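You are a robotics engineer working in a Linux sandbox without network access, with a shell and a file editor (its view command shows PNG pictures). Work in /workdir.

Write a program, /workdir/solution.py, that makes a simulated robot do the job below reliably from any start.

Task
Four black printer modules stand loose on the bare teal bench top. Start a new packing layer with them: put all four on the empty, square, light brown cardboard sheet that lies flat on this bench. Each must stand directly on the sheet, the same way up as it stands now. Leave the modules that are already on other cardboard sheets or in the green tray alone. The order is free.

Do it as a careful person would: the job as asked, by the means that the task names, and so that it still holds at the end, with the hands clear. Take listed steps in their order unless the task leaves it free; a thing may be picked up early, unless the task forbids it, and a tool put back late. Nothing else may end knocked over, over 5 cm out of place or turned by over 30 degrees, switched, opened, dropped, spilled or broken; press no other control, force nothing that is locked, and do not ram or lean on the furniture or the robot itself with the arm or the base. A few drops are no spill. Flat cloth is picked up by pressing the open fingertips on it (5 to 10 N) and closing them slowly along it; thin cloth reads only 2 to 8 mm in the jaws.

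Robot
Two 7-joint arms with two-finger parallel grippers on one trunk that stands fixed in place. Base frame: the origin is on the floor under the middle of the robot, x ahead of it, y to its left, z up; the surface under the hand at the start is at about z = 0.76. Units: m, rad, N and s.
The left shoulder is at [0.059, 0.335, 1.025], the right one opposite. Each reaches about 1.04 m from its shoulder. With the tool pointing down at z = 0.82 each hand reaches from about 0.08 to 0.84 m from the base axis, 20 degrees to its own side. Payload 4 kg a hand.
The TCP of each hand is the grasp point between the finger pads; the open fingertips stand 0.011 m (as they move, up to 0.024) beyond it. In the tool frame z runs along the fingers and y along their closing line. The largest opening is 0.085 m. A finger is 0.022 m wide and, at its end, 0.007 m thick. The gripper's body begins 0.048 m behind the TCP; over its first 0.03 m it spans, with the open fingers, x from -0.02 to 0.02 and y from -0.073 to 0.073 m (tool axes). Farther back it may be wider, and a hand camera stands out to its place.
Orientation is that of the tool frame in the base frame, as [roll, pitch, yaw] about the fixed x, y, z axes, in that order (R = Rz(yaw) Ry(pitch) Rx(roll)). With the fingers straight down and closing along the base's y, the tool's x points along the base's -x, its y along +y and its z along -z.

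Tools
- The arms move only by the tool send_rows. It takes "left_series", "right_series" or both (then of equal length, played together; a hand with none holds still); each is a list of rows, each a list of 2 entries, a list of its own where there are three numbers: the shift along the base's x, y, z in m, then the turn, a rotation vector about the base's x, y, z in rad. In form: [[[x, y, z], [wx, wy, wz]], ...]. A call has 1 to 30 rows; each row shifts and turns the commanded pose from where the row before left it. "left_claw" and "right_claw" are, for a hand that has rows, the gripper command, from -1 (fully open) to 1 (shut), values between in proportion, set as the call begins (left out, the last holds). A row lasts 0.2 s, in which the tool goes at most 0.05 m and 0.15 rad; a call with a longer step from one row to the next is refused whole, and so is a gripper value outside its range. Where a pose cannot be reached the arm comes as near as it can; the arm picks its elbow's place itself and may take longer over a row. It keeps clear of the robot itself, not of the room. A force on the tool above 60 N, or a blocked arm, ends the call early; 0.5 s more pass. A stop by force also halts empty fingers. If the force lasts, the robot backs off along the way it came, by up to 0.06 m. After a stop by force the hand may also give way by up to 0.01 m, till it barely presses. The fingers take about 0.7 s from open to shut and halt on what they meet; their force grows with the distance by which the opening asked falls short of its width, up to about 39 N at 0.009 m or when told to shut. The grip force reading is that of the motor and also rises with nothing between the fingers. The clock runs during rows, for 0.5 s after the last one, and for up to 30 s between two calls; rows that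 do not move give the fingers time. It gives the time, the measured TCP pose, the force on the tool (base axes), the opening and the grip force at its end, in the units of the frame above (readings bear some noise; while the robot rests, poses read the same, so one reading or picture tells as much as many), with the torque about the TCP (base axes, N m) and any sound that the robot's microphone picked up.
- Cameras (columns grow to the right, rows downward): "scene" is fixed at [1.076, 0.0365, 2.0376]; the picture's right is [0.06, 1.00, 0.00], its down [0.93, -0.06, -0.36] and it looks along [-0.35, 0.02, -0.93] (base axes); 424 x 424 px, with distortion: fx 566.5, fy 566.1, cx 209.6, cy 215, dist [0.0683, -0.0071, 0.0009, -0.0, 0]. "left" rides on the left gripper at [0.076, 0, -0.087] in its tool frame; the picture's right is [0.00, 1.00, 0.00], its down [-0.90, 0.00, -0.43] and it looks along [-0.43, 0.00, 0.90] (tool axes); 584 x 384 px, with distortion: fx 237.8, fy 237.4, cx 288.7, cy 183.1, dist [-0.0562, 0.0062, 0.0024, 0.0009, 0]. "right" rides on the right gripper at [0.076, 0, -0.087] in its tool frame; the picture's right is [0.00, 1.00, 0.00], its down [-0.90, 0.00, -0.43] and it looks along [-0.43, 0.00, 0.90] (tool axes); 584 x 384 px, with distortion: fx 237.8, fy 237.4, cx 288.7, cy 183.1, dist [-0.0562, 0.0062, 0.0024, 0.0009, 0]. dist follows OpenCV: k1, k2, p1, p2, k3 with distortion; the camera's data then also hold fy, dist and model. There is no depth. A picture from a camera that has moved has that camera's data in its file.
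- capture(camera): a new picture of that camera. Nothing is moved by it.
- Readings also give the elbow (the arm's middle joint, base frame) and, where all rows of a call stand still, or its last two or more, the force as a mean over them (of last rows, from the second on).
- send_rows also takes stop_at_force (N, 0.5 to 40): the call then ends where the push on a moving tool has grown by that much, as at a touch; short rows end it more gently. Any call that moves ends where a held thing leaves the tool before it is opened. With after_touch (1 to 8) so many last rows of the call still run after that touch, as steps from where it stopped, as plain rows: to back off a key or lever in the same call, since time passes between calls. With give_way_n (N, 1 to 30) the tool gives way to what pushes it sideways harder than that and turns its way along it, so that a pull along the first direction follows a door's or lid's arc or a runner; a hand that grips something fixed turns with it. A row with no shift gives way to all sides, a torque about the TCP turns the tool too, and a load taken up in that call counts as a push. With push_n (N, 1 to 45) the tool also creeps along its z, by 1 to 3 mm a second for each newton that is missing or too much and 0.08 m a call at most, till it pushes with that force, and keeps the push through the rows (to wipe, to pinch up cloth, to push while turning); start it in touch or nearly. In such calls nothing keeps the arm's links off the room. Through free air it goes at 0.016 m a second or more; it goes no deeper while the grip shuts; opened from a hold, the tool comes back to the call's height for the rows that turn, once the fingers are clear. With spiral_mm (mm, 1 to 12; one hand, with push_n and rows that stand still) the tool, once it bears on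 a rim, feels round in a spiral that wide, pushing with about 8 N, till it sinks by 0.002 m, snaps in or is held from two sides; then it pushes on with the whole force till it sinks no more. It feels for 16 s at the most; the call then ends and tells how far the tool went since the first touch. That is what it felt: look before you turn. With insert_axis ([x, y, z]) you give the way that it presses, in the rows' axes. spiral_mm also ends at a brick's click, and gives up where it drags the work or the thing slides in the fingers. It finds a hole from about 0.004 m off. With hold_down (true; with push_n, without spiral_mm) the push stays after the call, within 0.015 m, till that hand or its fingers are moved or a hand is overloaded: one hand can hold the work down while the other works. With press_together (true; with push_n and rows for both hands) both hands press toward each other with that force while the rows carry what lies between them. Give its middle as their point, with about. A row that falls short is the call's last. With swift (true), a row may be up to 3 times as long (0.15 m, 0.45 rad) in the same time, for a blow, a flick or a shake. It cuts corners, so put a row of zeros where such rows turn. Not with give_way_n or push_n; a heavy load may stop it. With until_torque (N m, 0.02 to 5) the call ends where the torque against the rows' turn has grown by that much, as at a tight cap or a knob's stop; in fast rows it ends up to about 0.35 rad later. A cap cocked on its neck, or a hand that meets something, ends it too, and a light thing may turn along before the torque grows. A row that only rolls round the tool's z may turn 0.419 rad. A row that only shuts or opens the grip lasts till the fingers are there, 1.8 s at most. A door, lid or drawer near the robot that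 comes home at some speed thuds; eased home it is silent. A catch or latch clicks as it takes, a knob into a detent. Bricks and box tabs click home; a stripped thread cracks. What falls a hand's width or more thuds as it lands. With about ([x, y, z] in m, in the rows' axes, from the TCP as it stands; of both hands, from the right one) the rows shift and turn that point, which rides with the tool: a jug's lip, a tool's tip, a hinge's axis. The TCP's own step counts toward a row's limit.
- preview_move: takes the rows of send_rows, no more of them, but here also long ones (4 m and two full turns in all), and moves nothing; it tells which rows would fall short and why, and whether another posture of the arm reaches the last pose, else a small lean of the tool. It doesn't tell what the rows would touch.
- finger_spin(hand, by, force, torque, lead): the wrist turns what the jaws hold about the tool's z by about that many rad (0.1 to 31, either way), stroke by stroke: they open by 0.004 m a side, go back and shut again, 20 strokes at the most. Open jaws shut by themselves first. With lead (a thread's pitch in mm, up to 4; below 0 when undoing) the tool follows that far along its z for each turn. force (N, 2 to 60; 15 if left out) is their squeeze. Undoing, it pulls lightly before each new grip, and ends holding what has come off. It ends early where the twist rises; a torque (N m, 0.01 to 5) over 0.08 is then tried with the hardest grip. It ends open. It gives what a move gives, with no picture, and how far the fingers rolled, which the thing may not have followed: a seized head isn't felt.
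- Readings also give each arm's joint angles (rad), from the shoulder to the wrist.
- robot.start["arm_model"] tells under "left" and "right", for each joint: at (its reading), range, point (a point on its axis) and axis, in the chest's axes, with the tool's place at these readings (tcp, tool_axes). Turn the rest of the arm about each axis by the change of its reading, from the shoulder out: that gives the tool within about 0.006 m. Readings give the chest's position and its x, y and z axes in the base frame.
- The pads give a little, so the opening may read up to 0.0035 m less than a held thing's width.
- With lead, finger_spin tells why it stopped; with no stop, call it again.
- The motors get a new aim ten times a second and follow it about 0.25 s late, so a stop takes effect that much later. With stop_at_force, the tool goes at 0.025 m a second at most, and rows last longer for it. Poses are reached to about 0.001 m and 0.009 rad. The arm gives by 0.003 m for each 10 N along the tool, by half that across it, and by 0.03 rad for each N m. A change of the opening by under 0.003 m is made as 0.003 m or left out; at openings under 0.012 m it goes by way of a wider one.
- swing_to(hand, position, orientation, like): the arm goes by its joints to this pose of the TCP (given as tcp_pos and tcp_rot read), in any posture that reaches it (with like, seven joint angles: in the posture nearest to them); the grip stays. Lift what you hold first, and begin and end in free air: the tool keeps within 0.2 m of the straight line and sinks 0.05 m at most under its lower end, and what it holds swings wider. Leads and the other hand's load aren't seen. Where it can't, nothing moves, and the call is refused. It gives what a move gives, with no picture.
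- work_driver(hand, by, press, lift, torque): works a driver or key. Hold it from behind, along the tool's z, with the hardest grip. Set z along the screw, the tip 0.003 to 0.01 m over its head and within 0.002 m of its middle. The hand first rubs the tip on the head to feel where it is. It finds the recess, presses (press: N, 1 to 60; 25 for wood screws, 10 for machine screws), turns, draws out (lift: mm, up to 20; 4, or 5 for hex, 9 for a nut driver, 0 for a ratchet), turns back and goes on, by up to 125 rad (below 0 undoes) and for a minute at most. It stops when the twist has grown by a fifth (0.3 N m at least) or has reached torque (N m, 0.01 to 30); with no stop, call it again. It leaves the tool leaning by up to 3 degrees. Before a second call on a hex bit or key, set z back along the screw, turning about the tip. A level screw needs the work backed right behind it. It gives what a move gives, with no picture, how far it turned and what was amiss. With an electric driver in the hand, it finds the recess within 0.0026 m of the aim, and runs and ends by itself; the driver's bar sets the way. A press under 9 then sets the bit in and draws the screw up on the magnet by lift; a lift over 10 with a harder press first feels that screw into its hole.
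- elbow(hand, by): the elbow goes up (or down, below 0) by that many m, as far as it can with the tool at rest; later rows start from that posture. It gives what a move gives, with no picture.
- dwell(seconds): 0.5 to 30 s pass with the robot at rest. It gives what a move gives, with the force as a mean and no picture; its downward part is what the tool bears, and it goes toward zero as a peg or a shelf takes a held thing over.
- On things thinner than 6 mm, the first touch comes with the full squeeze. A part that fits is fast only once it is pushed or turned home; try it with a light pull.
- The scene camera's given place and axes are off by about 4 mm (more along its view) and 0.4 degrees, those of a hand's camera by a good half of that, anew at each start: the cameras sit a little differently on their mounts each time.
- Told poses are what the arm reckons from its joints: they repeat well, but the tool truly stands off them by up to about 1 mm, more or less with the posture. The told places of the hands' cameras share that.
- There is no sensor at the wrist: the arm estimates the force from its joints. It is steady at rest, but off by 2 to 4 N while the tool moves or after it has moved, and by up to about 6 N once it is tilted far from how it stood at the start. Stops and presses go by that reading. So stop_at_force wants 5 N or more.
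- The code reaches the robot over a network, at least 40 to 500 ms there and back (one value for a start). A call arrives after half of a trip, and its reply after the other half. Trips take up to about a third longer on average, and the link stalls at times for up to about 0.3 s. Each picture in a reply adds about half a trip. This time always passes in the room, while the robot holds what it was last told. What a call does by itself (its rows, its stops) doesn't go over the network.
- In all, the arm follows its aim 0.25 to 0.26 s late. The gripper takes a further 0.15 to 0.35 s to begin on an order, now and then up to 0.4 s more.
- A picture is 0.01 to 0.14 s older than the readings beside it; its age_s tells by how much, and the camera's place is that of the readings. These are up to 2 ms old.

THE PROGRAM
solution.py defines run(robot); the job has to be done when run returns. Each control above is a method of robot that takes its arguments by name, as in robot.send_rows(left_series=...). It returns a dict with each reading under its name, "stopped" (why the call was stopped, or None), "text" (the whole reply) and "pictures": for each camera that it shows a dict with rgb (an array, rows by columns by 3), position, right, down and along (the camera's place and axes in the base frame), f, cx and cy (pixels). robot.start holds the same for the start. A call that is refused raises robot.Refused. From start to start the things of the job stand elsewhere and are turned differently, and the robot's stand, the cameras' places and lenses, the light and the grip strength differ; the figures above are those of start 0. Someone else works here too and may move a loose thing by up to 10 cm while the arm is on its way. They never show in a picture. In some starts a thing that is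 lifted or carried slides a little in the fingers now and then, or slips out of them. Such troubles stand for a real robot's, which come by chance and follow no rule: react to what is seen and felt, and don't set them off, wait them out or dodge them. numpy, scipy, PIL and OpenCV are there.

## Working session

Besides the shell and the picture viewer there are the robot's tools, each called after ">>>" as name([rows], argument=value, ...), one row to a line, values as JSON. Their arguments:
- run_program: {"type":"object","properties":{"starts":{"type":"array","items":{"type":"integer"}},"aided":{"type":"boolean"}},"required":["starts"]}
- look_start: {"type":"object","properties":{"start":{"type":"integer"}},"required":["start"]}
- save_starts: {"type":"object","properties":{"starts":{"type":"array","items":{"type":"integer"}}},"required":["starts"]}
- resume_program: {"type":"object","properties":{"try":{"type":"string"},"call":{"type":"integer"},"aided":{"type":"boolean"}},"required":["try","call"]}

Start 0 reads:
time: 0.0
left_tcp_pos: [0.5105, 0.1874, 1.0124]
left_tcp_rot: [3.142, 0.002, -3.14]
left_force: [0.0, 0.0, 0.0]
left_wrist_torque: [0.0, 0.0, 0.0]
left_grip_width: 0.0853
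left_finger_force: 0.0
left_joint angles: [-0.148, 0.52, -0.742, 1.417, 0.353, 1.337, 2.532]
left_elbow: [0.2621, 0.367, 1.3921]
right_tcp_pos: [0.4888, -0.2378, 1.032]
right_tcp_rot: [-3.142, 0.002, 3.141]
right_force: [0.0, 0.0, 0.0]
right_wrist_torque: [0.0, 0.0, 0.0]
right_grip_width: 0.0853
right_finger_force: 0.0
right_joint angles: [-0.464, 0.543, -1.107, 1.485, 0.489, 1.412, 2.48]
right_elbow: [0.2459, -0.433, 1.3878]
chest position: [-0.0001, 0.0001, 1.0248]
chest axes: [[1.0, -0.0002, 0.0], [0.0002, 1.0, 0.0], [0.0, 0.0, 1.0]]
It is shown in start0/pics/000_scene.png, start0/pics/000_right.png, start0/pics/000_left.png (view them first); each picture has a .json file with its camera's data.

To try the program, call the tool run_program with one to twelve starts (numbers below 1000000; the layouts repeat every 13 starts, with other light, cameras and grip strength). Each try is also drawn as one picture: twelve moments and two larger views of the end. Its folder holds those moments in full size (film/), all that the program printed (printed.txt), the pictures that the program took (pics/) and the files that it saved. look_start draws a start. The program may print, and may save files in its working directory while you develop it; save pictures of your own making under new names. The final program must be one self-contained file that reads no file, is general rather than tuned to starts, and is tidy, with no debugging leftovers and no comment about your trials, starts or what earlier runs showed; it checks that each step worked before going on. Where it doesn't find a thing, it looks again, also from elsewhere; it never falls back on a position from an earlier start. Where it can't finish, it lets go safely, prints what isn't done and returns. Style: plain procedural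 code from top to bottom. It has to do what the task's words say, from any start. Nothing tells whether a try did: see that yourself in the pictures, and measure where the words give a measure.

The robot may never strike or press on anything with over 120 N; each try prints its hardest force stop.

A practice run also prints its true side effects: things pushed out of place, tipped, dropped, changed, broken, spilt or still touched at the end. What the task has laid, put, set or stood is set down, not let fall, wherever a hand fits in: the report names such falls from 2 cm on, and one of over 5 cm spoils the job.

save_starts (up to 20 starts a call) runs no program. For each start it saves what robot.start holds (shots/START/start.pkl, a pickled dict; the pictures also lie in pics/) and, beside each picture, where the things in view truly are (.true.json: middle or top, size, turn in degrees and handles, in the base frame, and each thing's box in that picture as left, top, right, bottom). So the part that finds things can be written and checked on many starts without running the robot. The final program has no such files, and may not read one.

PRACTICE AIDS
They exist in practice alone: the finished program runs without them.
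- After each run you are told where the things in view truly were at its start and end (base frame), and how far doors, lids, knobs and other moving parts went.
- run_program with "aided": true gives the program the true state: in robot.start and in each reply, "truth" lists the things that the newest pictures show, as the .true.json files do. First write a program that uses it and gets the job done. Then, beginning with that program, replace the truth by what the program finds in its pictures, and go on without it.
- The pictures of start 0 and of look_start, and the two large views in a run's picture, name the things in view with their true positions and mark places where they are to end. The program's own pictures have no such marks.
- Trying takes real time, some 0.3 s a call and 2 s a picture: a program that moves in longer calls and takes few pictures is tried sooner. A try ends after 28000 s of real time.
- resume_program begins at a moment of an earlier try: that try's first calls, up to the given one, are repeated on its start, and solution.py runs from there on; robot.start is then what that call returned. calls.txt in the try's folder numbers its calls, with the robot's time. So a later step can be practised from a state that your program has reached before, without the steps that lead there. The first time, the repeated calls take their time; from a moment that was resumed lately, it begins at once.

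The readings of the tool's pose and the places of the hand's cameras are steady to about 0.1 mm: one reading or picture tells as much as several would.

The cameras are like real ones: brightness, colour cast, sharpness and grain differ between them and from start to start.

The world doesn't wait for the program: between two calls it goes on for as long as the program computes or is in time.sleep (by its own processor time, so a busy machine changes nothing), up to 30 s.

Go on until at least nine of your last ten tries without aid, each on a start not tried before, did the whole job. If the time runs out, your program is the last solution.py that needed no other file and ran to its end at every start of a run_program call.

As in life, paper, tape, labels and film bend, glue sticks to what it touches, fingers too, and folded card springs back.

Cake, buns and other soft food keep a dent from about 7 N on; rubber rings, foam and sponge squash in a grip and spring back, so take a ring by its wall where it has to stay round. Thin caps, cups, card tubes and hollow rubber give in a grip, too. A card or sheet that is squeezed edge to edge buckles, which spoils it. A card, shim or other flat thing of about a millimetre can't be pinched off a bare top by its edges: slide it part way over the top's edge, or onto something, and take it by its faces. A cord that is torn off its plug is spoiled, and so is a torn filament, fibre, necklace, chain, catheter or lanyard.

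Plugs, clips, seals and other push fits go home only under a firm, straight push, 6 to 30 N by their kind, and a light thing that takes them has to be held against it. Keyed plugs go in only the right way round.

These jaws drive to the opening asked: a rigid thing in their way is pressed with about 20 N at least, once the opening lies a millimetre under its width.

```bash
cd /workdir; ls -laR . | head -50; cat start0/pics/*.json; nproc; python3 -c "import cv2, numpy, scipy; print(cv2.__version__, numpy.__version__, scipy.__version__)"
```

```text
.:
total 16
drwxr-xr-x  4 agent agent 4096 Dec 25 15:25 .
drwxr-xr-x 22 root  root  4096 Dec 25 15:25 ..
drwxr-xr-x  2 agent agent 4096 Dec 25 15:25 pics
drwxr-xr-x  3 agent agent 4096 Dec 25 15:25 start0

./pics:
total 8
drwxr-xr-x 2 agent agent 4096 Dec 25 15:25 .
drwxr-xr-x 4 agent agent 4096 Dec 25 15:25 ..

./start0:
total 12
drwxr-xr-x 3 agent agent 4096 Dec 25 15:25 .
drwxr-xr-x 4 agent agent 4096 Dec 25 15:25 ..
drwxr-xr-x 2 agent agent 4096 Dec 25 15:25 pics

./start0/pics:
total 896
drwxr-xr-x 2 agent agent   4096 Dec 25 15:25 .
drwxr-xr-x 3 agent agent   4096 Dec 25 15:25 ..
-rw-r--r-- 1 agent agent    269 Jan  1  1970 000_left.json
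-rw-r--r-- 1 agent agent 287341 Jan  1  1970 000_left.png
-rw-r--r-- 1 agent agent    275 Jan  1  1970 000_right.json
-rw-r--r-- 1 agent agent 326489 Jan  1  1970 000_right.png
-rw-r--r-- 1 agent agent    270 Jan  1  1970 000_scene.json
-rw-r--r-- 1 agent agent 278471 Jan  1  1970 000_scene.png
{"position": [0.4352, 0.187, 1.099], "right": [0.0004, 1.0, 0.0007], "down": [0.9024, -0.0007, 0.431], "along": [0.431, 0.0005, -0.9024], "f": 237.8, "cx": 288.7, "cy": 183.1, "fy": 237.4, "dist": [-0.0562, 0.0062, 0.0024, 0.0009, 0], "model": "radial", "age_s": 0.027}{"position": [0.4131, -0.2378, 1.1186], "right": [0.0019, 1.0, 0.0001], "down": [0.9019, -0.0019, 0.4321], "along": [0.4321, -0.0008, -0.9019], "f": 237.8, "cx": 288.7, "cy": 183.1, "fy": 237.4, "dist": [-0.0562, 0.0062, 0.0024, 0.0009, 0], "model": "radial", "age_s": 0.029}{"position": [1.076, 0.0365, 2.0376], "right": [0.0635, 0.998, 0.0], "down": [0.9327, -0.0593, -0.3557], "along": [-0.355, 0.0226, -0.9346], "f": 566.5, "cx": 209.6, "cy": 215.0, "fy": 566.1, "dist": [0.0683, -0.0071, 0.0009, -0.0, 0], "model": "radial", "age_s": 0.072}2
4.12.0 2.3.5 1.16.1
```

View /workdir/start0/pics/000_scene.png

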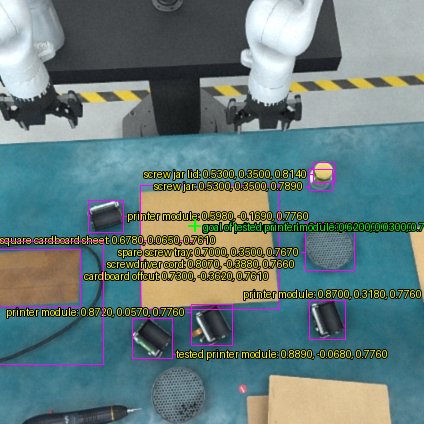

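View /workdir/start0/pics/000_left.png

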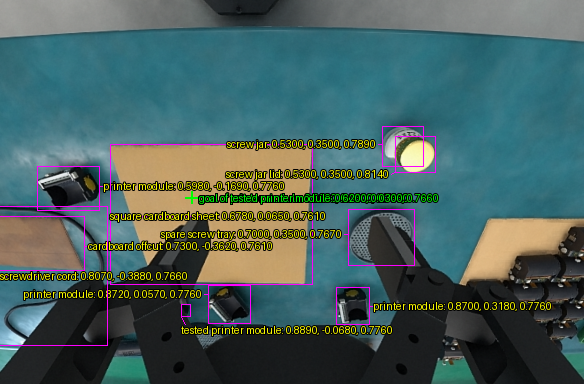

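View /workdir/start0/pics/000_right.png

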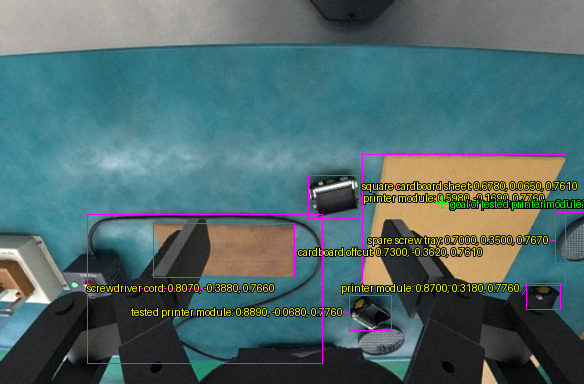

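>>> save_starts(starts=[0,1,2,3,4,5,6,7,8,9,10,11,12,13,14,15,16,17,18,19])

```text
shots/0: start.pkl, pics/000_scene.true.json, pics/000_right.true.json, pics/000_left.true.json
shots/1: start.pkl, pics/000_scene.true.json, pics/000_right.true.json, pics/000_left.true.json
shots/2: start.pkl, pics/000_scene.true.json, pics/000_right.true.json, pics/000_left.true.json
shots/3: start.pkl, pics/000_scene.true.json, pics/000_right.true.json, pics/000_left.true.json
shots/4: start.pkl, pics/000_scene.true.json, pics/000_right.true.json, pics/000_left.true.json
shots/5: start.pkl, pics/000_scene.true.json, pics/000_right.true.json, pics/000_left.true.json
shots/6: start.pkl, pics/000_scene.true.json, pics/000_right.true.json, pics/000_left.true.json
shots/7: start.pkl, pics/000_scene.true.json, pics/000_right.true.json, pics/000_left.true.json
shots/8: start.pkl, pics/000_scene.true.json, pics/000_right.true.json, pics/000_left.true.json
shots/9: start.pkl, pics/000_scene.true.json, pics/000_right.true.json, pics/000_left.true.json
shots/10: start.pkl, pics/000_scene.true.json, pics/000_right.true.json, pics/000_left.true.json
shots/11: start.pkl, pics/000_scene.true.json, pics/000_right.true.json, pics/000_left.true.json
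shots/12: start.pkl, pics/000_scene.true.json, pics/000_right.true.json, pics/000_left.true.json
shots/13: start.pkl, pics/000_scene.true.json, pics/000_right.true.json, pics/000_left.true.json
shots/14: start.pkl, pics/000_scene.true.json, pics/000_right.true.json, pics/000_left.true.json
shots/15: start.pkl, pics/000_scene.true.json, pics/000_right.true.json, pics/000_left.true.json
shots/16: start.pkl, pics/000_scene.true.json, pics/000_right.true.json, pics/000_left.true.json
shots/17: start.pkl, pics/000_scene.true.json, pics/000_right.true.json, pics/000_left.true.json
shots/18: start.pkl, pics/000_scene.true.json, pics/000_right.true.json, pics/000_left.true.json
shots/19: start.pkl, pics/000_scene.true.json, pics/000_right.true.json, pics/000_left.true.json
```

```bash
cd /workdir; ls shots/0 shots/0/pics; cat shots/0/pics/000_scene.true.json; echo; cat shots/0/pics/000_left.true.json; python3 -c "
import pickle
d=pickle.load(open('shots/0/start.pkl','rb'))
for k,v in d.items():
    if k=='pictures':
        for c,p in v.items(): print(c,{a:(b if a!='rgb' else b.shape) for a,b in p.items()})
    else: print(k,repr(v))
"
```

```text
shots/0:
pics
start.pkl

shots/0/pics:
000_left.json
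000_left.png
000_left.true.json
000_right.json
000_right.png
000_right.true.json
000_scene.json
000_scene.png
000_scene.true.json
{"time_s": 0.0, "things": [{"name": "printer module", "centre": [0.598, -0.169, 0.776], "size": [0.071, 0.06, 0.032], "yaw": 104.0, "tilt": 0, "foot_top_z": [0.76, 0.792], "box": [88, 200, 123, 232]}, {"name": "square cardboard sheet", "centre": [0.678, 0.065, 0.761], "size": [0.31, 0.285, 0.003], "yaw": -90.0, "tilt": 0, "foot_top_z": [0.76, 0.763], "box": [140, 185, 279, 309]}, {"name": "printer module", "centre": [0.87, 0.318, 0.776], "size": [0.071, 0.06, 0.032], "yaw": -167.0, "tilt": 0, "foot_top_z": [0.76, 0.792], "box": [309, 300, 345, 339]}, {"name": "printer module", "centre": [0.872, 0.057, 0.776], "size": [0.071, 0.08, 0.032], "yaw": -155.0, "tilt": 0, "foot_top_z": [0.76, 0.792], "box": [191, 304, 232, 345]}, {"name": "tested printer module", "centre": [0.889, -0.068, 0.776], "size": [0.071, 0.06, 0.032], "yaw": -131.0, "tilt": 0, "foot_top_z": [0.76, 0.792], "box": [132, 318, 172, 358]}, {"name": "screw jar lid", "centre": [0.53, 0.35, 0.814], "size": [0.044, 0.044, 0.015], "yaw": -90.0, "tilt": 0, "foot_top_z": [0.806, 0.821], "box": [313, 162, 334, 182]}, {"name": "screw jar", "centre": [0.53, 0.35, 0.789], "size": [0.052, 0.052, 0.058], "yaw": -90.0, "tilt": 0, "foot_top_z": [0.76, 0.818], "box": [309, 169, 332, 190]}, {"name": "spare screw tray", "centre": [0.7, 0.35, 0.767], "size": [0.113, 0.113, 0.014], "yaw": -90.0, "tilt": 0, "foot_top_z": [0.76, 0.774], "box": [305, 222, 354, 270]}, {"name": "cardboard offcut", "centre": [0.73, -0.362, 0.761], "size": [0.26, 0.125, 0.003], "yaw": -91.0, "tilt": 0, "foot_top_z": [0.76, 0.763], "box": [-7, 249, 80, 306]}, {"name": "screwdriver cord", "centre": [0.807, -0.388, 0.766], "corners":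 [[1.035, -0.507, 0.765], [1.061, -0.388, 0.786], [0.673, -0.209, 0.764], [0.673, -0.606, 0.766]], "top_z": 0.787, "box": [-8, 241, 103, 364]}]}
{"time_s": 0.0, "things": [{"name": "printer module", "centre": [0.598, -0.169, 0.776], "size": [0.071, 0.06, 0.032], "yaw": 104.0, "tilt": 0, "foot_top_z": [0.76, 0.792], "box": [37, 166, 99, 210]}, {"name": "square cardboard sheet", "centre": [0.678, 0.065, 0.761], "size": [0.31, 0.285, 0.003], "yaw": -90.0, "tilt": 0, "foot_top_z": [0.76, 0.763], "box": [110, 144, 312, 284]}, {"name": "printer module", "centre": [0.87, 0.318, 0.776], "size": [0.071, 0.06, 0.032], "yaw": -167.0, "tilt": 0, "foot_top_z": [0.76, 0.792], "box": [336, 287, 369, 324]}, {"name": "printer module", "centre": [0.872, 0.057, 0.776], "size": [0.071, 0.08, 0.032], "yaw": -155.0, "tilt": 0, "foot_top_z": [0.76, 0.792], "box": [208, 285, 250, 323]}, {"name": "tested printer module", "centre": [0.889, -0.068, 0.776], "size": [0.071, 0.06, 0.032], "yaw": -131.0, "tilt": 0, "foot_top_z": [0.76, 0.792], "box": [181, 304, 190, 316]}, {"name": "screw jar lid", "centre": [0.53, 0.35, 0.814], "size": [0.044, 0.044, 0.015], "yaw": -90.0, "tilt": 0, "foot_top_z": [0.806, 0.821], "box": [395, 136, 435, 172]}, {"name": "screw jar", "centre": [0.53, 0.35, 0.789], "size": [0.052, 0.052, 0.058], "yaw": -90.0, "tilt": 0, "foot_top_z": [0.76, 0.818], "box": [382, 126, 423, 166]}, {"name": "spare screw tray", "centre": [0.7, 0.35, 0.767], "size": [0.113, 0.113, 0.014], "yaw": -90.0, "tilt": 0, "foot_top_z": [0.76, 0.774], "box": [348, 209, 414, 265]}, {"name": "cardboard offcut", "centre": [0.73, -0.362, 0.761], "size": [0.26, 0.125, 0.003], "yaw": -91.0, "tilt": 0, "foot_top_z": [0.76, 0.763], "box": [-19, 216, 84, 270]}, {"name": "screwdriver cord", "centre": [0.807, -0.388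, 0.766], "corners": [[1.035, -0.507, 0.765], [1.061, -0.388, 0.786], [0.673, -0.209, 0.764], [0.673, -0.606, 0.766]], "top_z": 0.787, "box": [-19, 206, 107, 345]}]}stopped None
text 'time: 0.0\nleft_tcp_pos: [0.5105, 0.1874, 1.0124]\nleft_tcp_rot: [3.142, 0.002, -3.14]\nleft_force: [0.0, 0.0, 0.0]\nleft_wrist_torque: [0.0, 0.0, 0.0]\nleft_grip_width: 0.0853\nleft_finger_force: 0.0\nleft_joint angles: [-0.148, 0.52, -0.742, 1.417, 0.353, 1.337, 2.532]\nleft_elbow: [0.2621, 0.367, 1.3921]\nright_tcp_pos: [0.4888, -0.2378, 1.032]\nright_tcp_rot: [-3.142, 0.002, 3.141]\nright_force: [0.0, 0.0, 0.0]\nright_wrist_torque: [0.0, 0.0, 0.0]\nright_grip_width: 0.0853\nright_finger_force: 0.0\nright_joint angles: [-0.464, 0.543, -1.107, 1.485, 0.489, 1.412, 2.48]\nright_elbow: [0.2459, -0.433, 1.3878]\nchest position: [-0.0001, 0.0001, 1.0248]\nchest axes: [[1.0, -0.0002, 0.0], [0.0002, 1.0, 0.0], [0.0, 0.0, 1.0]]'
time 0.0
left_tcp_pos [0.5105, 0.1874, 1.0124]
left_tcp_rot [3.142, 0.002, -3.14]
left_force [0.0, 0.0, 0.0]
left_wrist_torque [0.0, 0.0, 0.0]
left_grip_width 0.0853
left_finger_force 0.0
left_joint angles [-0.148, 0.52, -0.742, 1.417, 0.353, 1.337, 2.532]
left_elbow [0.2621, 0.367, 1.3921]
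right_tcp_pos [0.4888, -0.2378, 1.032]
right_tcp_rot [-3.142, 0.002, 3.141]
right_force [0.0, 0.0, 0.0]
right_wrist_torque [0.0, 0.0, 0.0]
right_grip_width 0.0853
right_finger_force 0.0
right_joint angles [-0.464, 0.543, -1.107, 1.485, 0.489, 1.412, 2.48]
right_elbow [0.2459, -0.433, 1.3878]
chest position [-0.0001, 0.0001, 1.0248]
chest axes [[1.0, -0.0002, 0.0], [0.0002, 1.0, 0.0], [0.0, 0.0, 1.0]]
scene {'position': array([1.076 , 0.0365, 2.0376]), 'right': array([0.0635, 0.998 , 0.    ]), 'down': array([ 0.9327, -0.0593, -0.3557]), 'along': array([-0.355 ,  0.0226, -0.9346]), 'f': 566.5, 'cx': 209.6, 'cy': 215.0, 'fy': 566.1, 'dist': array([ 0.0683, -0.0071,  0.0009, -0.    ,  0.    ]), 'model': 'radial', 'age_s': 0.072, 'rgb': (424, 424, 3)}
right {'position': array([ 0.4131, -0.2378,  1.1186]), 'right': array([1.9e-03, 1.0e+00, 1.0e-04]), 'down': array([ 0.9019, -0.0019,  0.4321]), 'along': array([ 4.321e-01, -8.000e-04, -9.019e-01]), 'f': 237.8, 'cx': 288.7, 'cy': 183.1, 'fy': 237.4, 'dist': array([-0.0562,  0.0062,  0.0024,  0.0009,  0.    ]), 'model': 'radial', 'age_s': 0.029, 'rgb': (384, 584, 3)}
left {'position': array([0.4352, 0.187 , 1.099 ]), 'right': array([4.e-04, 1.e+00, 7.e-04]), 'down': array([ 9.024e-01, -7.000e-04,  4.310e-01]), 'along': array([ 4.310e-01,  5.000e-04, -9.024e-01]), 'f': 237.8, 'cx': 288.7, 'cy': 183.1, 'fy': 237.4, 'dist': array([-0.0562,  0.0062,  0.0024,  0.0009,  0.    ]), 'model': 'radial', 'age_s': 0.027, 'rgb': (384, 584, 3)}
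arm_model {'left': {'at': [-0.14923, 0.51993, -0.74229, 1.41773, 0.35343, 1.33779, 2.53282], 'range': [[-3.05433, 3.05433], [-2.19911, 2.19911], [-3.05433, 3.05433], [0.03491, 2.53073], [-3.05433, 3.05433], [-2.04204, 2.04204], [-3.05433, 3.05433]], 'point': [[0.06, 0.33, -0.1284], [0.0592, 0.3353, 0.0], [0.1616, 0.3572, 0.1826], [0.262, 0.3675, 0.3673], [0.4256, 0.2465, 0.3216], [0.5102, 0.1876, 0.2972], [0.5103, 0.1874, 0.1298]], 'axis': [[0.0, 0.0, -1.0], [-0.1487, 0.9889, 0.0], [0.4914, 0.0739, 0.8678], [0.4705, 0.816, -0.3359], [0.7993, -0.5554, -0.2297], [0.5708, 0.8211, 0.001], [0.0017, 0.0001, -1.0]], 'slides': [False, False, False, False, False, False, False], 'tcp': [0.5106, 0.1875, -0.0123], 'tool_axes': [[-1.0, -0.0013, -0.0017], [-0.0013, 1.0, 0.0001], [0.0017, 0.0001, -1.0]]}, 'right': {'at': [-0.46391, 0.54297, -1.10602, 1.48493, 0.48852, 1.41127, 2.48081], 'range': [[-3.05433, 3.05433], [-2.19911, 2.19911], [-3.05433, 3.05433], [0.03491, 2.53073], [-3.05433, 3.05433], [-2.04204, 2.04204], [-3.05433, 3.05433]], 'point': [[0.06, -0.33, -0.1284], [0.0576, -0.3348, 0.0], [0.152, -0.3892, 0.1801], [0.2461, -0.4331, 0.3632], [0.4056, -0.3021, 0.3333], [0.4881, -0.2378, 0.3167], [0.4884, -0.2377, 0.1492]], 'axis': [[0.0, 0.0, 1.0], [0.4475, 0.8943, 0.0], [-0.4621, 0.2312, -0.8561], [-0.4839, 0.7433, 0.4619], [-0.7801, -0.6056, 0.1573], [-0.6135, 0.7897, -0.0018], [-0.0023, 0.0005, 1.0]], 'slides': [False, False, False, False, False, False, False], 'tcp': [0.4887, -0.2378, 0.0072], 'tool_axes': [[-1.0, 0.0003, -0.0023], [0.0003, 1.0, -0.0005], [0.0023, -0.0005, -1.0]]}}
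```

```bash
cd /workdir; mkdir -p dev; cat > dev/mont.py <<'E'
import pickle,cv2,numpy as np
ims=[]
for s in range(13):
    d=pickle.load(open(f'shots/{s}/start.pkl','rb'))
    im=d['pictures']['scene']['rgb'][:,:,::-1].copy()
    cv2.putText(im,str(s),(5,20),0,0.7,(0,0,255),2)
    ims.append(im)
while len(ims)<16: ims.append(np.zeros_like(ims[0]))
cv2.imwrite('dev/m1.png',np.vstack([np.hstack(ims[0:3]),np.hstack(ims[3:6])]))
cv2.imwrite('dev/m2.png',np.vstack([np.hstack(ims[6:10]),np.hstack(ims[10:14])]))
E
python3 dev/mont.py
```

```text
(no output)
```

View /workdir/dev/m1.png

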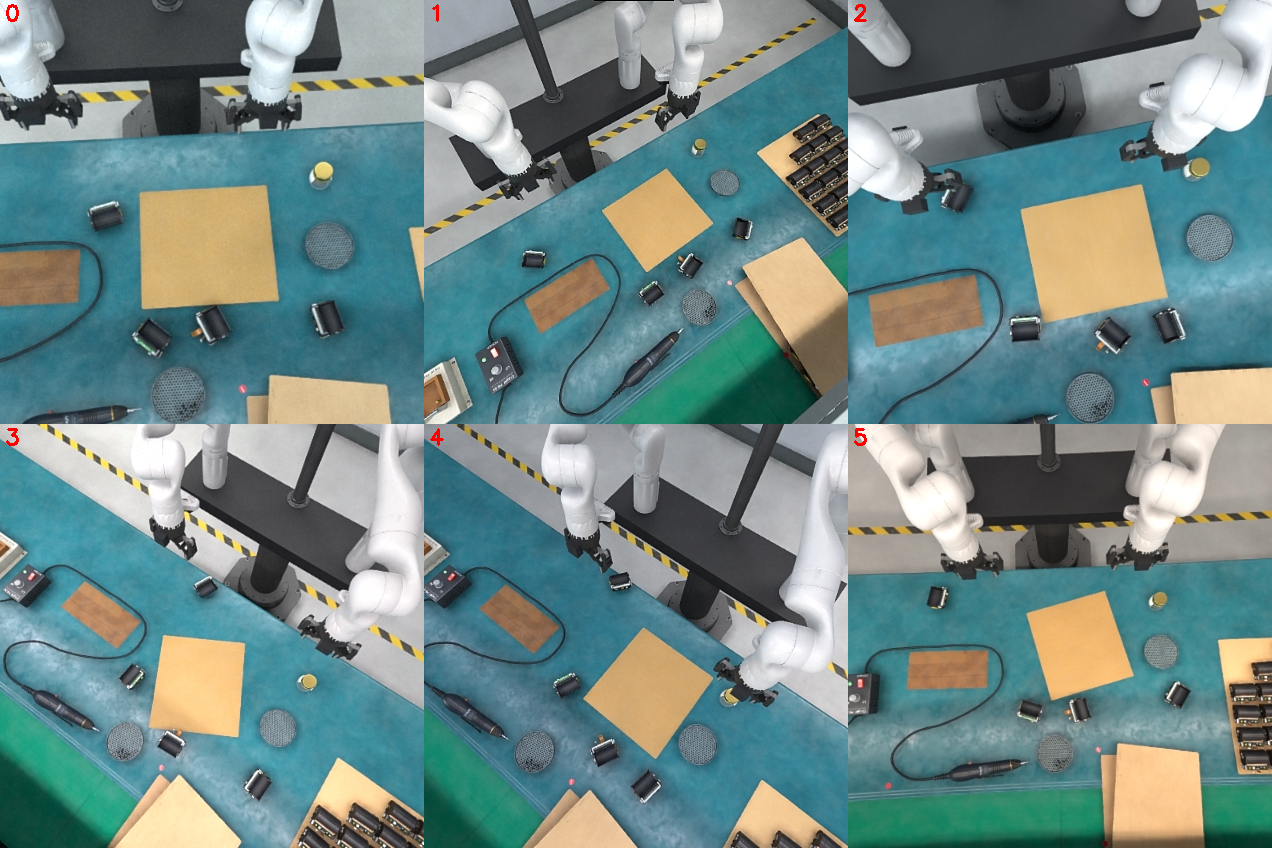

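View /workdir/dev/m2.png

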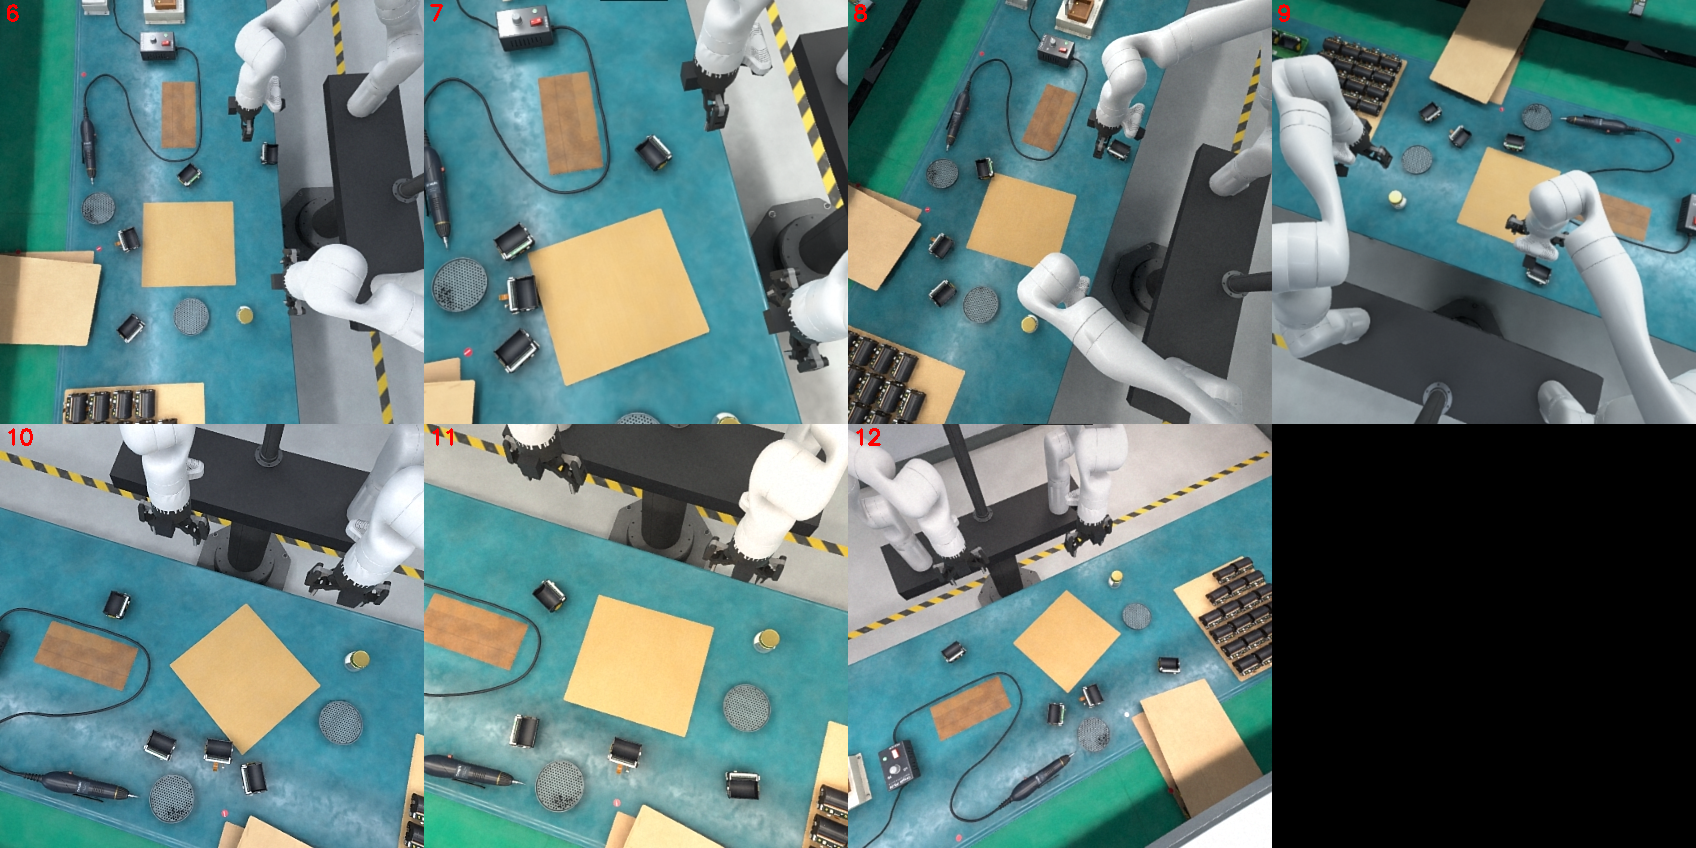

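```bash
cd /workdir; cat > dev/truth.py <<'E'
import json,pickle
for s in range(20):
    th={}
    for c in ['scene','left','right']:
        for t in json.load(open(f'shots/{s}/pics/000_{c}.true.json'))['things']:
            th[(t['name'],tuple(t['centre']))]=t
    d=pickle.load(open(f'shots/{s}/start.pkl','rb'))
    print('---',s,d['left_tcp_pos'],d['right_tcp_pos'],d['pictures']['scene']['position'])
    for k in sorted(th):
        t=th[k]
        if s<13 or 'module' in k[0] or 'square' in k[0]: print('  ',t['name'],t['centre'],t.get('size'),t.get('yaw'))
E
python3 dev/truth.py
```

```text
--- 0 [0.5105, 0.1874, 1.0124] [0.4888, -0.2378, 1.032] [1.076  0.0365 2.0376]
   cardboard offcut [0.73, -0.362, 0.761] [0.26, 0.125, 0.003] -91.0
   printer module [0.598, -0.169, 0.776] [0.071, 0.06, 0.032] 104.0
   printer module [0.87, 0.318, 0.776] [0.071, 0.06, 0.032] -167.0
   printer module [0.872, 0.057, 0.776] [0.071, 0.08, 0.032] -155.0
   screw jar [0.53, 0.35, 0.789] [0.052, 0.052, 0.058] -90.0
   screw jar lid [0.53, 0.35, 0.814] [0.044, 0.044, 0.015] -90.0
   screwdriver cord [0.807, -0.388, 0.766] None None
   spare screw tray [0.7, 0.35, 0.767] [0.113, 0.113, 0.014] -90.0
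   square cardboard sheet [0.678, 0.065, 0.761] [0.31, 0.285, 0.003] -90.0
   tested printer module [0.889, -0.068, 0.776] [0.071, 0.06, 0.032] -131.0
--- 1 [0.4989, 0.215, 1.0153] [0.4769, -0.2601, 1.0351] [ 0.917  -0.2288  1.7704]
   cardboard offcut [0.73, -0.362, 0.761] [0.26, 0.125, 0.003] -91.0
   printer module [0.567, -0.4, 0.776] [0.071, 0.06, 0.032] 52.0
   printer module [0.876, 0.037, 0.776] [0.071, 0.08, 0.032] 109.0
   printer module [0.882, 0.278, 0.776] [0.071, 0.06, 0.032] -51.0
   screw jar [0.53, 0.35, 0.789] [0.052, 0.052, 0.058] -90.0
   screw jar lid [0.53, 0.35, 0.814] [0.044, 0.044, 0.015] -90.0
   screwdriver cord [0.807, -0.388, 0.766] None None
   spare screw tray [0.7, 0.35, 0.767] [0.113, 0.113, 0.014] -90.0
   square cardboard sheet [0.671, 0.052, 0.761] [0.31, 0.285, 0.003] 92.0
   tested printer module [0.886, -0.125, 0.776] [0.071, 0.06, 0.032] 93.0
--- 2 [0.5036, 0.2037, 0.9981] [0.4869, -0.241, 0.9909] [ 0.6465 -0.0174  1.8029]
   cardboard offcut [0.73, -0.362, 0.761] [0.26, 0.125, 0.003] -91.0
   printer module [0.474, -0.235, 0.776] [0.071, 0.06, 0.032] 145.0
   printer module [0.883, 0.204, 0.776] [0.071, 0.06, 0.032] 8.0
   printer module [0.884, 0.058, 0.776] [0.071, 0.08, 0.032] -143.0
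   screw jar [0.53, 0.35, 0.789] [0.052, 0.052, 0.058] -90.0
   screw jar lid [0.53, 0.35, 0.814] [0.044, 0.044, 0.015] -90.0
   screwdriver cord [0.807, -0.388, 0.766] None None
   spare screw tray [0.7, 0.35, 0.767] [0.113, 0.113, 0.014] -90.0
   square cardboard sheet [0.678, 0.065, 0.761] [0.31, 0.285, 0.003] -90.0
   tested printer module [0.819, -0.134, 0.776] [0.071, 0.06, 0.032] 82.0
--- 3 [0.5389, 0.3426, 1.0088] [0.5215, -0.1499, 0.9937] [0.8969 0.2385 1.8121]
   cardboard offcut [0.78, -0.312, 0.761] [0.26, 0.125, 0.003] -91.0
   printer module [0.487, -0.067, 0.776] [0.071, 0.06, 0.032] 158.0
   printer module [0.923, 0.433, 0.776] [0.071, 0.06, 0.032] 176.0
   printer module [0.97, 0.156, 0.776] [0.071, 0.08, 0.032] 95.0
   screw jar [0.58, 0.4, 0.789] [0.052, 0.052, 0.058] -90.0
   screw jar lid [0.58, 0.4, 0.814] [0.044, 0.044, 0.015] -90.0
   screwdriver cord [0.857, -0.338, 0.766] None None
   spare screw tray [0.75, 0.4, 0.767] [0.113, 0.113, 0.014] -90.0
   square cardboard sheet [0.781, 0.115, 0.761] [0.31, 0.285, 0.003] -151.0
   tested printer module [0.89, -0.075, 0.776] [0.071, 0.06, 0.032] -3.0
--- 4 [0.5577, 0.3283, 0.9734] [0.508, -0.1931, 0.9977] [0.8529 0.2267 1.7689]
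   cardboard offcut [0.73, -0.362, 0.761] [0.26, 0.125, 0.003] -91.0
   printer module [0.415, -0.171, 0.776] [0.071, 0.06, 0.032] -37.0
   printer module [0.843, 0.59, 0.779] [0.071, 0.062, 0.032] 90.0
   printer module [0.88, 0.14, 0.776] [0.071, 0.08, 0.032] 151.0
   printer module [0.882, 0.298, 0.776] [0.071, 0.06, 0.032] -11.0
   screw jar [0.53, 0.35, 0.789] [0.052, 0.052, 0.058] -90.0
   screw jar lid [0.53, 0.35, 0.814] [0.044, 0.044, 0.015] -90.0
   screwdriver cord [0.807, -0.388, 0.766] None None
   small module board [0.862, 0.59, 0.786] [0.054, 0.011, 0.004] 90.0
   spare screw tray [0.7, 0.35, 0.767] [0.113, 0.113, 0.014] -90.0
   square cardboard sheet [0.654, 0.136, 0.761] [0.31, 0.285, 0.003] 180.0
   tested printer module [0.807, -0.071, 0.776] [0.071, 0.06, 0.032] 157.0
--- 5 [0.5002, 0.2125, 1.0328] [0.5056, -0.1989, 1.0331] [0.8611 0.0031 1.8669]
   cardboard offcut [0.73, -0.362, 0.761] [0.26, 0.125, 0.003] -91.0
   printer module [0.483, -0.398, 0.776] [0.071, 0.06, 0.032] -11.0
   printer module [0.842, 0.383, 0.776] [0.071, 0.06, 0.032] 145.0
   printer module [0.882, 0.058, 0.776] [0.071, 0.08, 0.032] -166.0
   screw jar [0.53, 0.35, 0.789] [0.052, 0.052, 0.058] -90.0
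   screw jar lid [0.53, 0.35, 0.814] [0.044, 0.044, 0.015] -90.0
   screwdriver cord [0.807, -0.388, 0.766] None None
   spare screw tray [0.7, 0.35, 0.767] [0.113, 0.113, 0.014] -90.0
   square cardboard sheet [0.661, 0.078, 0.761] [0.31, 0.285, 0.003] 14.0
   tested printer module [0.877, -0.091, 0.776] [0.071, 0.06, 0.032] -109.0
--- 6 [0.4519, 0.3017, 1.0685] [0.5203, -0.1571, 0.9799] [0.6372 0.3013 1.8839]
   cardboard offcut [0.73, -0.312, 0.761] [0.26, 0.125, 0.003] -91.0
   printer module [0.412, -0.141, 0.776] [0.071, 0.06, 0.032] -96.0
   printer module [0.889, 0.427, 0.776] [0.071, 0.06, 0.032] 45.0
   printer module [0.91, 0.15, 0.776] [0.071, 0.08, 0.032] -70.0
   screw jar [0.53, 0.4, 0.789] [0.052, 0.052, 0.058] -90.0
   screw jar lid [0.53, 0.4, 0.814] [0.044, 0.044, 0.015] -90.0
   screwdriver cord [0.807, -0.338, 0.766] None None
   spare screw tray [0.7, 0.4, 0.767] [0.113, 0.113, 0.014] -90.0
   square cardboard sheet [0.704, 0.163, 0.761] [0.31, 0.285, 0.003] 179.0
   tested printer module [0.696, -0.072, 0.776] [0.071, 0.06, 0.032] 43.0
--- 7 [0.4883, 0.2392, 0.9965] [0.5151, -0.1747, 0.9774] [0.7387 0.2615 1.746 ]
   cardboard offcut [0.78, -0.312, 0.761] [0.26, 0.125, 0.003] -91.0
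   printer module [0.601, -0.187, 0.776] [0.071, 0.06, 0.032] 119.0
   printer module [0.942, 0.08, 0.776] [0.071, 0.08, 0.032] -90.0
   printer module [0.954, 0.19, 0.776] [0.071, 0.06, 0.032] 33.0
   screw jar [0.58, 0.4, 0.789] [0.052, 0.052, 0.058] -90.0
   screw jar lid [0.58, 0.4, 0.814] [0.044, 0.044, 0.015] -90.0
   screwdriver cord [0.857, -0.338, 0.766] None None
   spare screw tray [0.75, 0.4, 0.767] [0.113, 0.113, 0.014] -90.0
   square cardboard sheet [0.741, 0.108, 0.761] [0.31, 0.285, 0.003] -171.0
   tested printer module [0.937, -0.033, 0.776] [0.071, 0.06, 0.032] 26.0
--- 8 [0.4908, 0.2325, 1.0083] [0.4999, -0.2131, 0.9911] [0.4682 0.2485 1.869 ]
   cardboard offcut [0.73, -0.362, 0.761] [0.26, 0.125, 0.003] -91.0
   printer module [0.446, -0.314, 0.776] [0.071, 0.06, 0.032] -10.0
   printer module [0.826, 0.358, 0.776] [0.071, 0.06, 0.032] -115.0
   printer module [0.906, 0.22, 0.776] [0.071, 0.08, 0.032] -102.0
   screw jar [0.53, 0.35, 0.789] [0.052, 0.052, 0.058] -90.0
   screw jar lid [0.53, 0.35, 0.814] [0.044, 0.044, 0.015] -90.0
   screwdriver cord [0.807, -0.388, 0.766] None None
   spare screw tray [0.7, 0.35, 0.767] [0.113, 0.113, 0.014] -90.0
   square cardboard sheet [0.679, 0.047, 0.761] [0.31, 0.285, 0.003] 4.0
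   tested printer module [0.871, -0.083, 0.776] [0.071, 0.06, 0.032] 123.0
--- 9 [0.5077, 0.3686, 1.046] [0.447, -0.1088, 1.0408] [ 0.258  -0.044   1.8246]
   cardboard offcut [0.68, -0.362, 0.761] [0.26, 0.125, 0.003] -91.0
   printer module [0.398, -0.185, 0.776] [0.071, 0.06, 0.032] 84.0
   printer module [0.786, 0.238, 0.776] [0.071, 0.08, 0.032] -18.0
   printer module [0.841, 0.369, 0.776] [0.071, 0.06, 0.032] 150.0
   screw jar [0.48, 0.35, 0.789] [0.052, 0.052, 0.058] -90.0
   screw jar lid [0.48, 0.35, 0.814] [0.044, 0.044, 0.015] -90.0
   spare screw tray [0.65, 0.35, 0.767] [0.113, 0.113, 0.014] -90.0
   square cardboard sheet [0.626, -0.014, 0.761] [0.31, 0.285, 0.003] 178.0
   tested printer module [0.825, 0.032, 0.776] [0.071, 0.06, 0.032] 96.0
--- 10 [0.4865, 0.2422, 1.0604] [0.4435, -0.1208, 1.0423] [0.8152 0.0726 1.7964]
   cardboard offcut [0.73, -0.312, 0.761] [0.26, 0.125, 0.003] -91.0
   printer module [0.572, -0.277, 0.776] [0.071, 0.06, 0.032] -1.0
   printer module [0.877, 0.115, 0.776] [0.071, 0.08, 0.032] -80.0
   printer module [0.902, 0.215, 0.776] [0.071, 0.06, 0.032] -153.0
   screw jar [0.53, 0.4, 0.789] [0.052, 0.052, 0.058] -90.0
   screw jar lid [0.53, 0.4, 0.814] [0.044, 0.044, 0.015] -90.0
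   spare screw tray [0.7, 0.4, 0.767] [0.113, 0.113, 0.014] -90.0
   square cardboard sheet [0.654, 0.123, 0.761] [0.31, 0.285, 0.003] -123.0
   tested printer module [0.898, -0.035, 0.776] [0.071, 0.06, 0.032] -95.0
--- 11 [0.4782, 0.2578, 1.0095] [0.4382, -0.1395, 1.0751] [0.8477 0.1713 1.8128]
   printer module [0.584, -0.152, 0.776] [0.071, 0.06, 0.032] 63.0
   printer module [0.873, 0.433, 0.776] [0.071, 0.06, 0.032] 106.0
   printer module [0.903, 0.155, 0.776] [0.071, 0.08, 0.032] -88.0
   screw jar [0.53, 0.4, 0.789] [0.052, 0.052, 0.058] -90.0
   screw jar lid [0.53, 0.4, 0.814] [0.044, 0.044, 0.015] -90.0
   spare screw tray [0.7, 0.4, 0.767] [0.113, 0.113, 0.014] -90.0
   square cardboard sheet [0.676, 0.121, 0.761] [0.31, 0.285, 0.003] 92.0
   tested printer module [0.92, -0.088, 0.776] [0.071, 0.06, 0.032] -170.0
--- 12 [0.5036, 0.2036, 1.0577] [0.4312, -0.1599, 1.0579] [ 0.956  -0.1214  1.8046]
   printer module [0.517, -0.343, 0.776] [0.071, 0.06, 0.032] -77.0
   printer module [0.892, 0.034, 0.776] [0.071, 0.08, 0.032] 175.0
   printer module [0.923, 0.345, 0.776] [0.071, 0.06, 0.032] -120.0
   screw jar [0.53, 0.35, 0.789] [0.052, 0.052, 0.058] -90.0
   screw jar lid [0.53, 0.35, 0.814] [0.044, 0.044, 0.015] -90.0
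   spare screw tray [0.7, 0.35, 0.767] [0.113, 0.113, 0.014] -90.0
   square cardboard sheet [0.656, 0.064, 0.761] [0.31, 0.285, 0.003] -69.0
   tested printer module [0.892, -0.101, 0.776] [0.071, 0.06, 0.032] -32.0
--- 13 [0.5021, 0.2084, 0.991] [0.5182, -0.1642, 0.978] [0.5553 0.1169 1.7736]
   printer module [0.598, -0.169, 0.776] [0.071, 0.06, 0.032] 104.0
   printer module [0.87, 0.318, 0.776] [0.071, 0.06, 0.032] -167.0
   printer module [0.872, 0.057, 0.776] [0.071, 0.08, 0.032] -155.0
   square cardboard sheet [0.678, 0.065, 0.761] [0.31, 0.285, 0.003] -90.0
   tested printer module [0.889, -0.068, 0.776] [0.071, 0.06, 0.032] -131.0
--- 14 [0.5211, 0.1537, 1.0037] [0.4758, -0.2639, 1.0454] [ 0.7914 -0.1123  1.8188]
   printer module [0.567, -0.4, 0.776] [0.071, 0.06, 0.032] 52.0
   printer module [0.876, 0.037, 0.776] [0.071, 0.08, 0.032] 109.0
   printer module [0.882, 0.278, 0.776] [0.071, 0.06, 0.032] -51.0
   small module board [0.866, 0.034, 0.761] [0.054, 0.011, 0.004] 109.0
   square cardboard sheet [0.671, 0.052, 0.761] [0.31, 0.285, 0.003] 92.0
   tested printer module [0.886, -0.125, 0.776] [0.071, 0.06, 0.032] 93.0
--- 15 [0.4839, 0.2473, 1.0666] [0.4864, -0.2428, 0.9851] [0.7759 0.017  1.7847]
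   printer module [0.474, -0.235, 0.776] [0.071, 0.06, 0.032] 145.0
   printer module [0.883, 0.204, 0.776] [0.071, 0.06, 0.032] 8.0
   printer module [0.884, 0.058, 0.776] [0.071, 0.08, 0.032] -143.0
   square cardboard sheet [0.678, 0.065, 0.761] [0.31, 0.285, 0.003] -90.0
   tested printer module [0.819, -0.134, 0.776] [0.071, 0.06, 0.032] 82.0
--- 16 [0.5359, 0.3552, 1.0014] [0.4385, -0.1386, 1.0691] [0.7446 0.086  1.8483]
   printer module [0.487, -0.067, 0.776] [0.071, 0.06, 0.032] 158.0
   printer module [0.923, 0.433, 0.776] [0.071, 0.06, 0.032] 176.0
   printer module [0.97, 0.156, 0.776] [0.071, 0.08, 0.032] 95.0
   square cardboard sheet [0.781, 0.115, 0.761] [0.31, 0.285, 0.003] -151.0
   tested printer module [0.89, -0.075, 0.776] [0.071, 0.06, 0.032] -3.0
--- 17 [0.4654, 0.2805, 1.0742] [0.5035, -0.2045, 1.0208] [0.5334 0.1501 1.8392]
   printer module [0.415, -0.171, 0.776] [0.071, 0.06, 0.032] -37.0
   printer module [0.88, 0.14, 0.776] [0.071, 0.08, 0.032] 151.0
   printer module [0.882, 0.298, 0.776] [0.071, 0.06, 0.032] -11.0
   square cardboard sheet [0.654, 0.136, 0.761] [0.31, 0.285, 0.003] 180.0
   tested printer module [0.807, -0.071, 0.776] [0.071, 0.06, 0.032] 157.0
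--- 18 [0.5154, 0.1729, 1.0191] [0.5118, -0.1831, 0.9707] [0.8825 0.0394 2.2225]
   printer module [0.483, -0.398, 0.776] [0.071, 0.06, 0.032] -11.0
   printer module [0.842, 0.383, 0.776] [0.071, 0.06, 0.032] 145.0
   printer module [0.882, 0.058, 0.776] [0.071, 0.08, 0.032] -166.0
   square cardboard sheet [0.661, 0.078, 0.761] [0.31, 0.285, 0.003] 14.0
   tested printer module [0.877, -0.091, 0.776] [0.071, 0.06, 0.032] -109.0
--- 19 [0.4754, 0.2631, 1.011] [0.5259, -0.1358, 0.9709] [0.6833 0.3596 1.868 ]
   printer module [0.412, -0.141, 0.776] [0.071, 0.06, 0.032] -96.0
   printer module [0.889, 0.427, 0.776] [0.071, 0.06, 0.032] 45.0
   printer module [0.91, 0.15, 0.776] [0.071, 0.08, 0.032] -70.0
   square cardboard sheet [0.704, 0.163, 0.761] [0.31, 0.285, 0.003] 179.0
   tested printer module [0.696, -0.072, 0.776] [0.071, 0.06, 0.032] 43.0
```

```bash
cd /workdir; cat > dev/mont2.py <<'E'
import pickle,cv2,numpy as np
rows=[]
for s in [1,4,9]:
    d=pickle.load(open(f'shots/{s}/start.pkl','rb'))
    rows.append(np.hstack([d['pictures'][c]['rgb'][:,:,::-1] for c in ['right','left']]))
cv2.imwrite('dev/m1.png',np.vstack(rows))
d=pickle.load(open(f'shots/7/start.pkl','rb'))
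cv2.imwrite('dev/m2.png',cv2.resize(d['pictures']['scene']['rgb'][:,:,::-1],None,fx=3,fy=3,interpolation=cv2.INTER_CUBIC))
E
python3 dev/mont2.py
```

```text
(no output)
```

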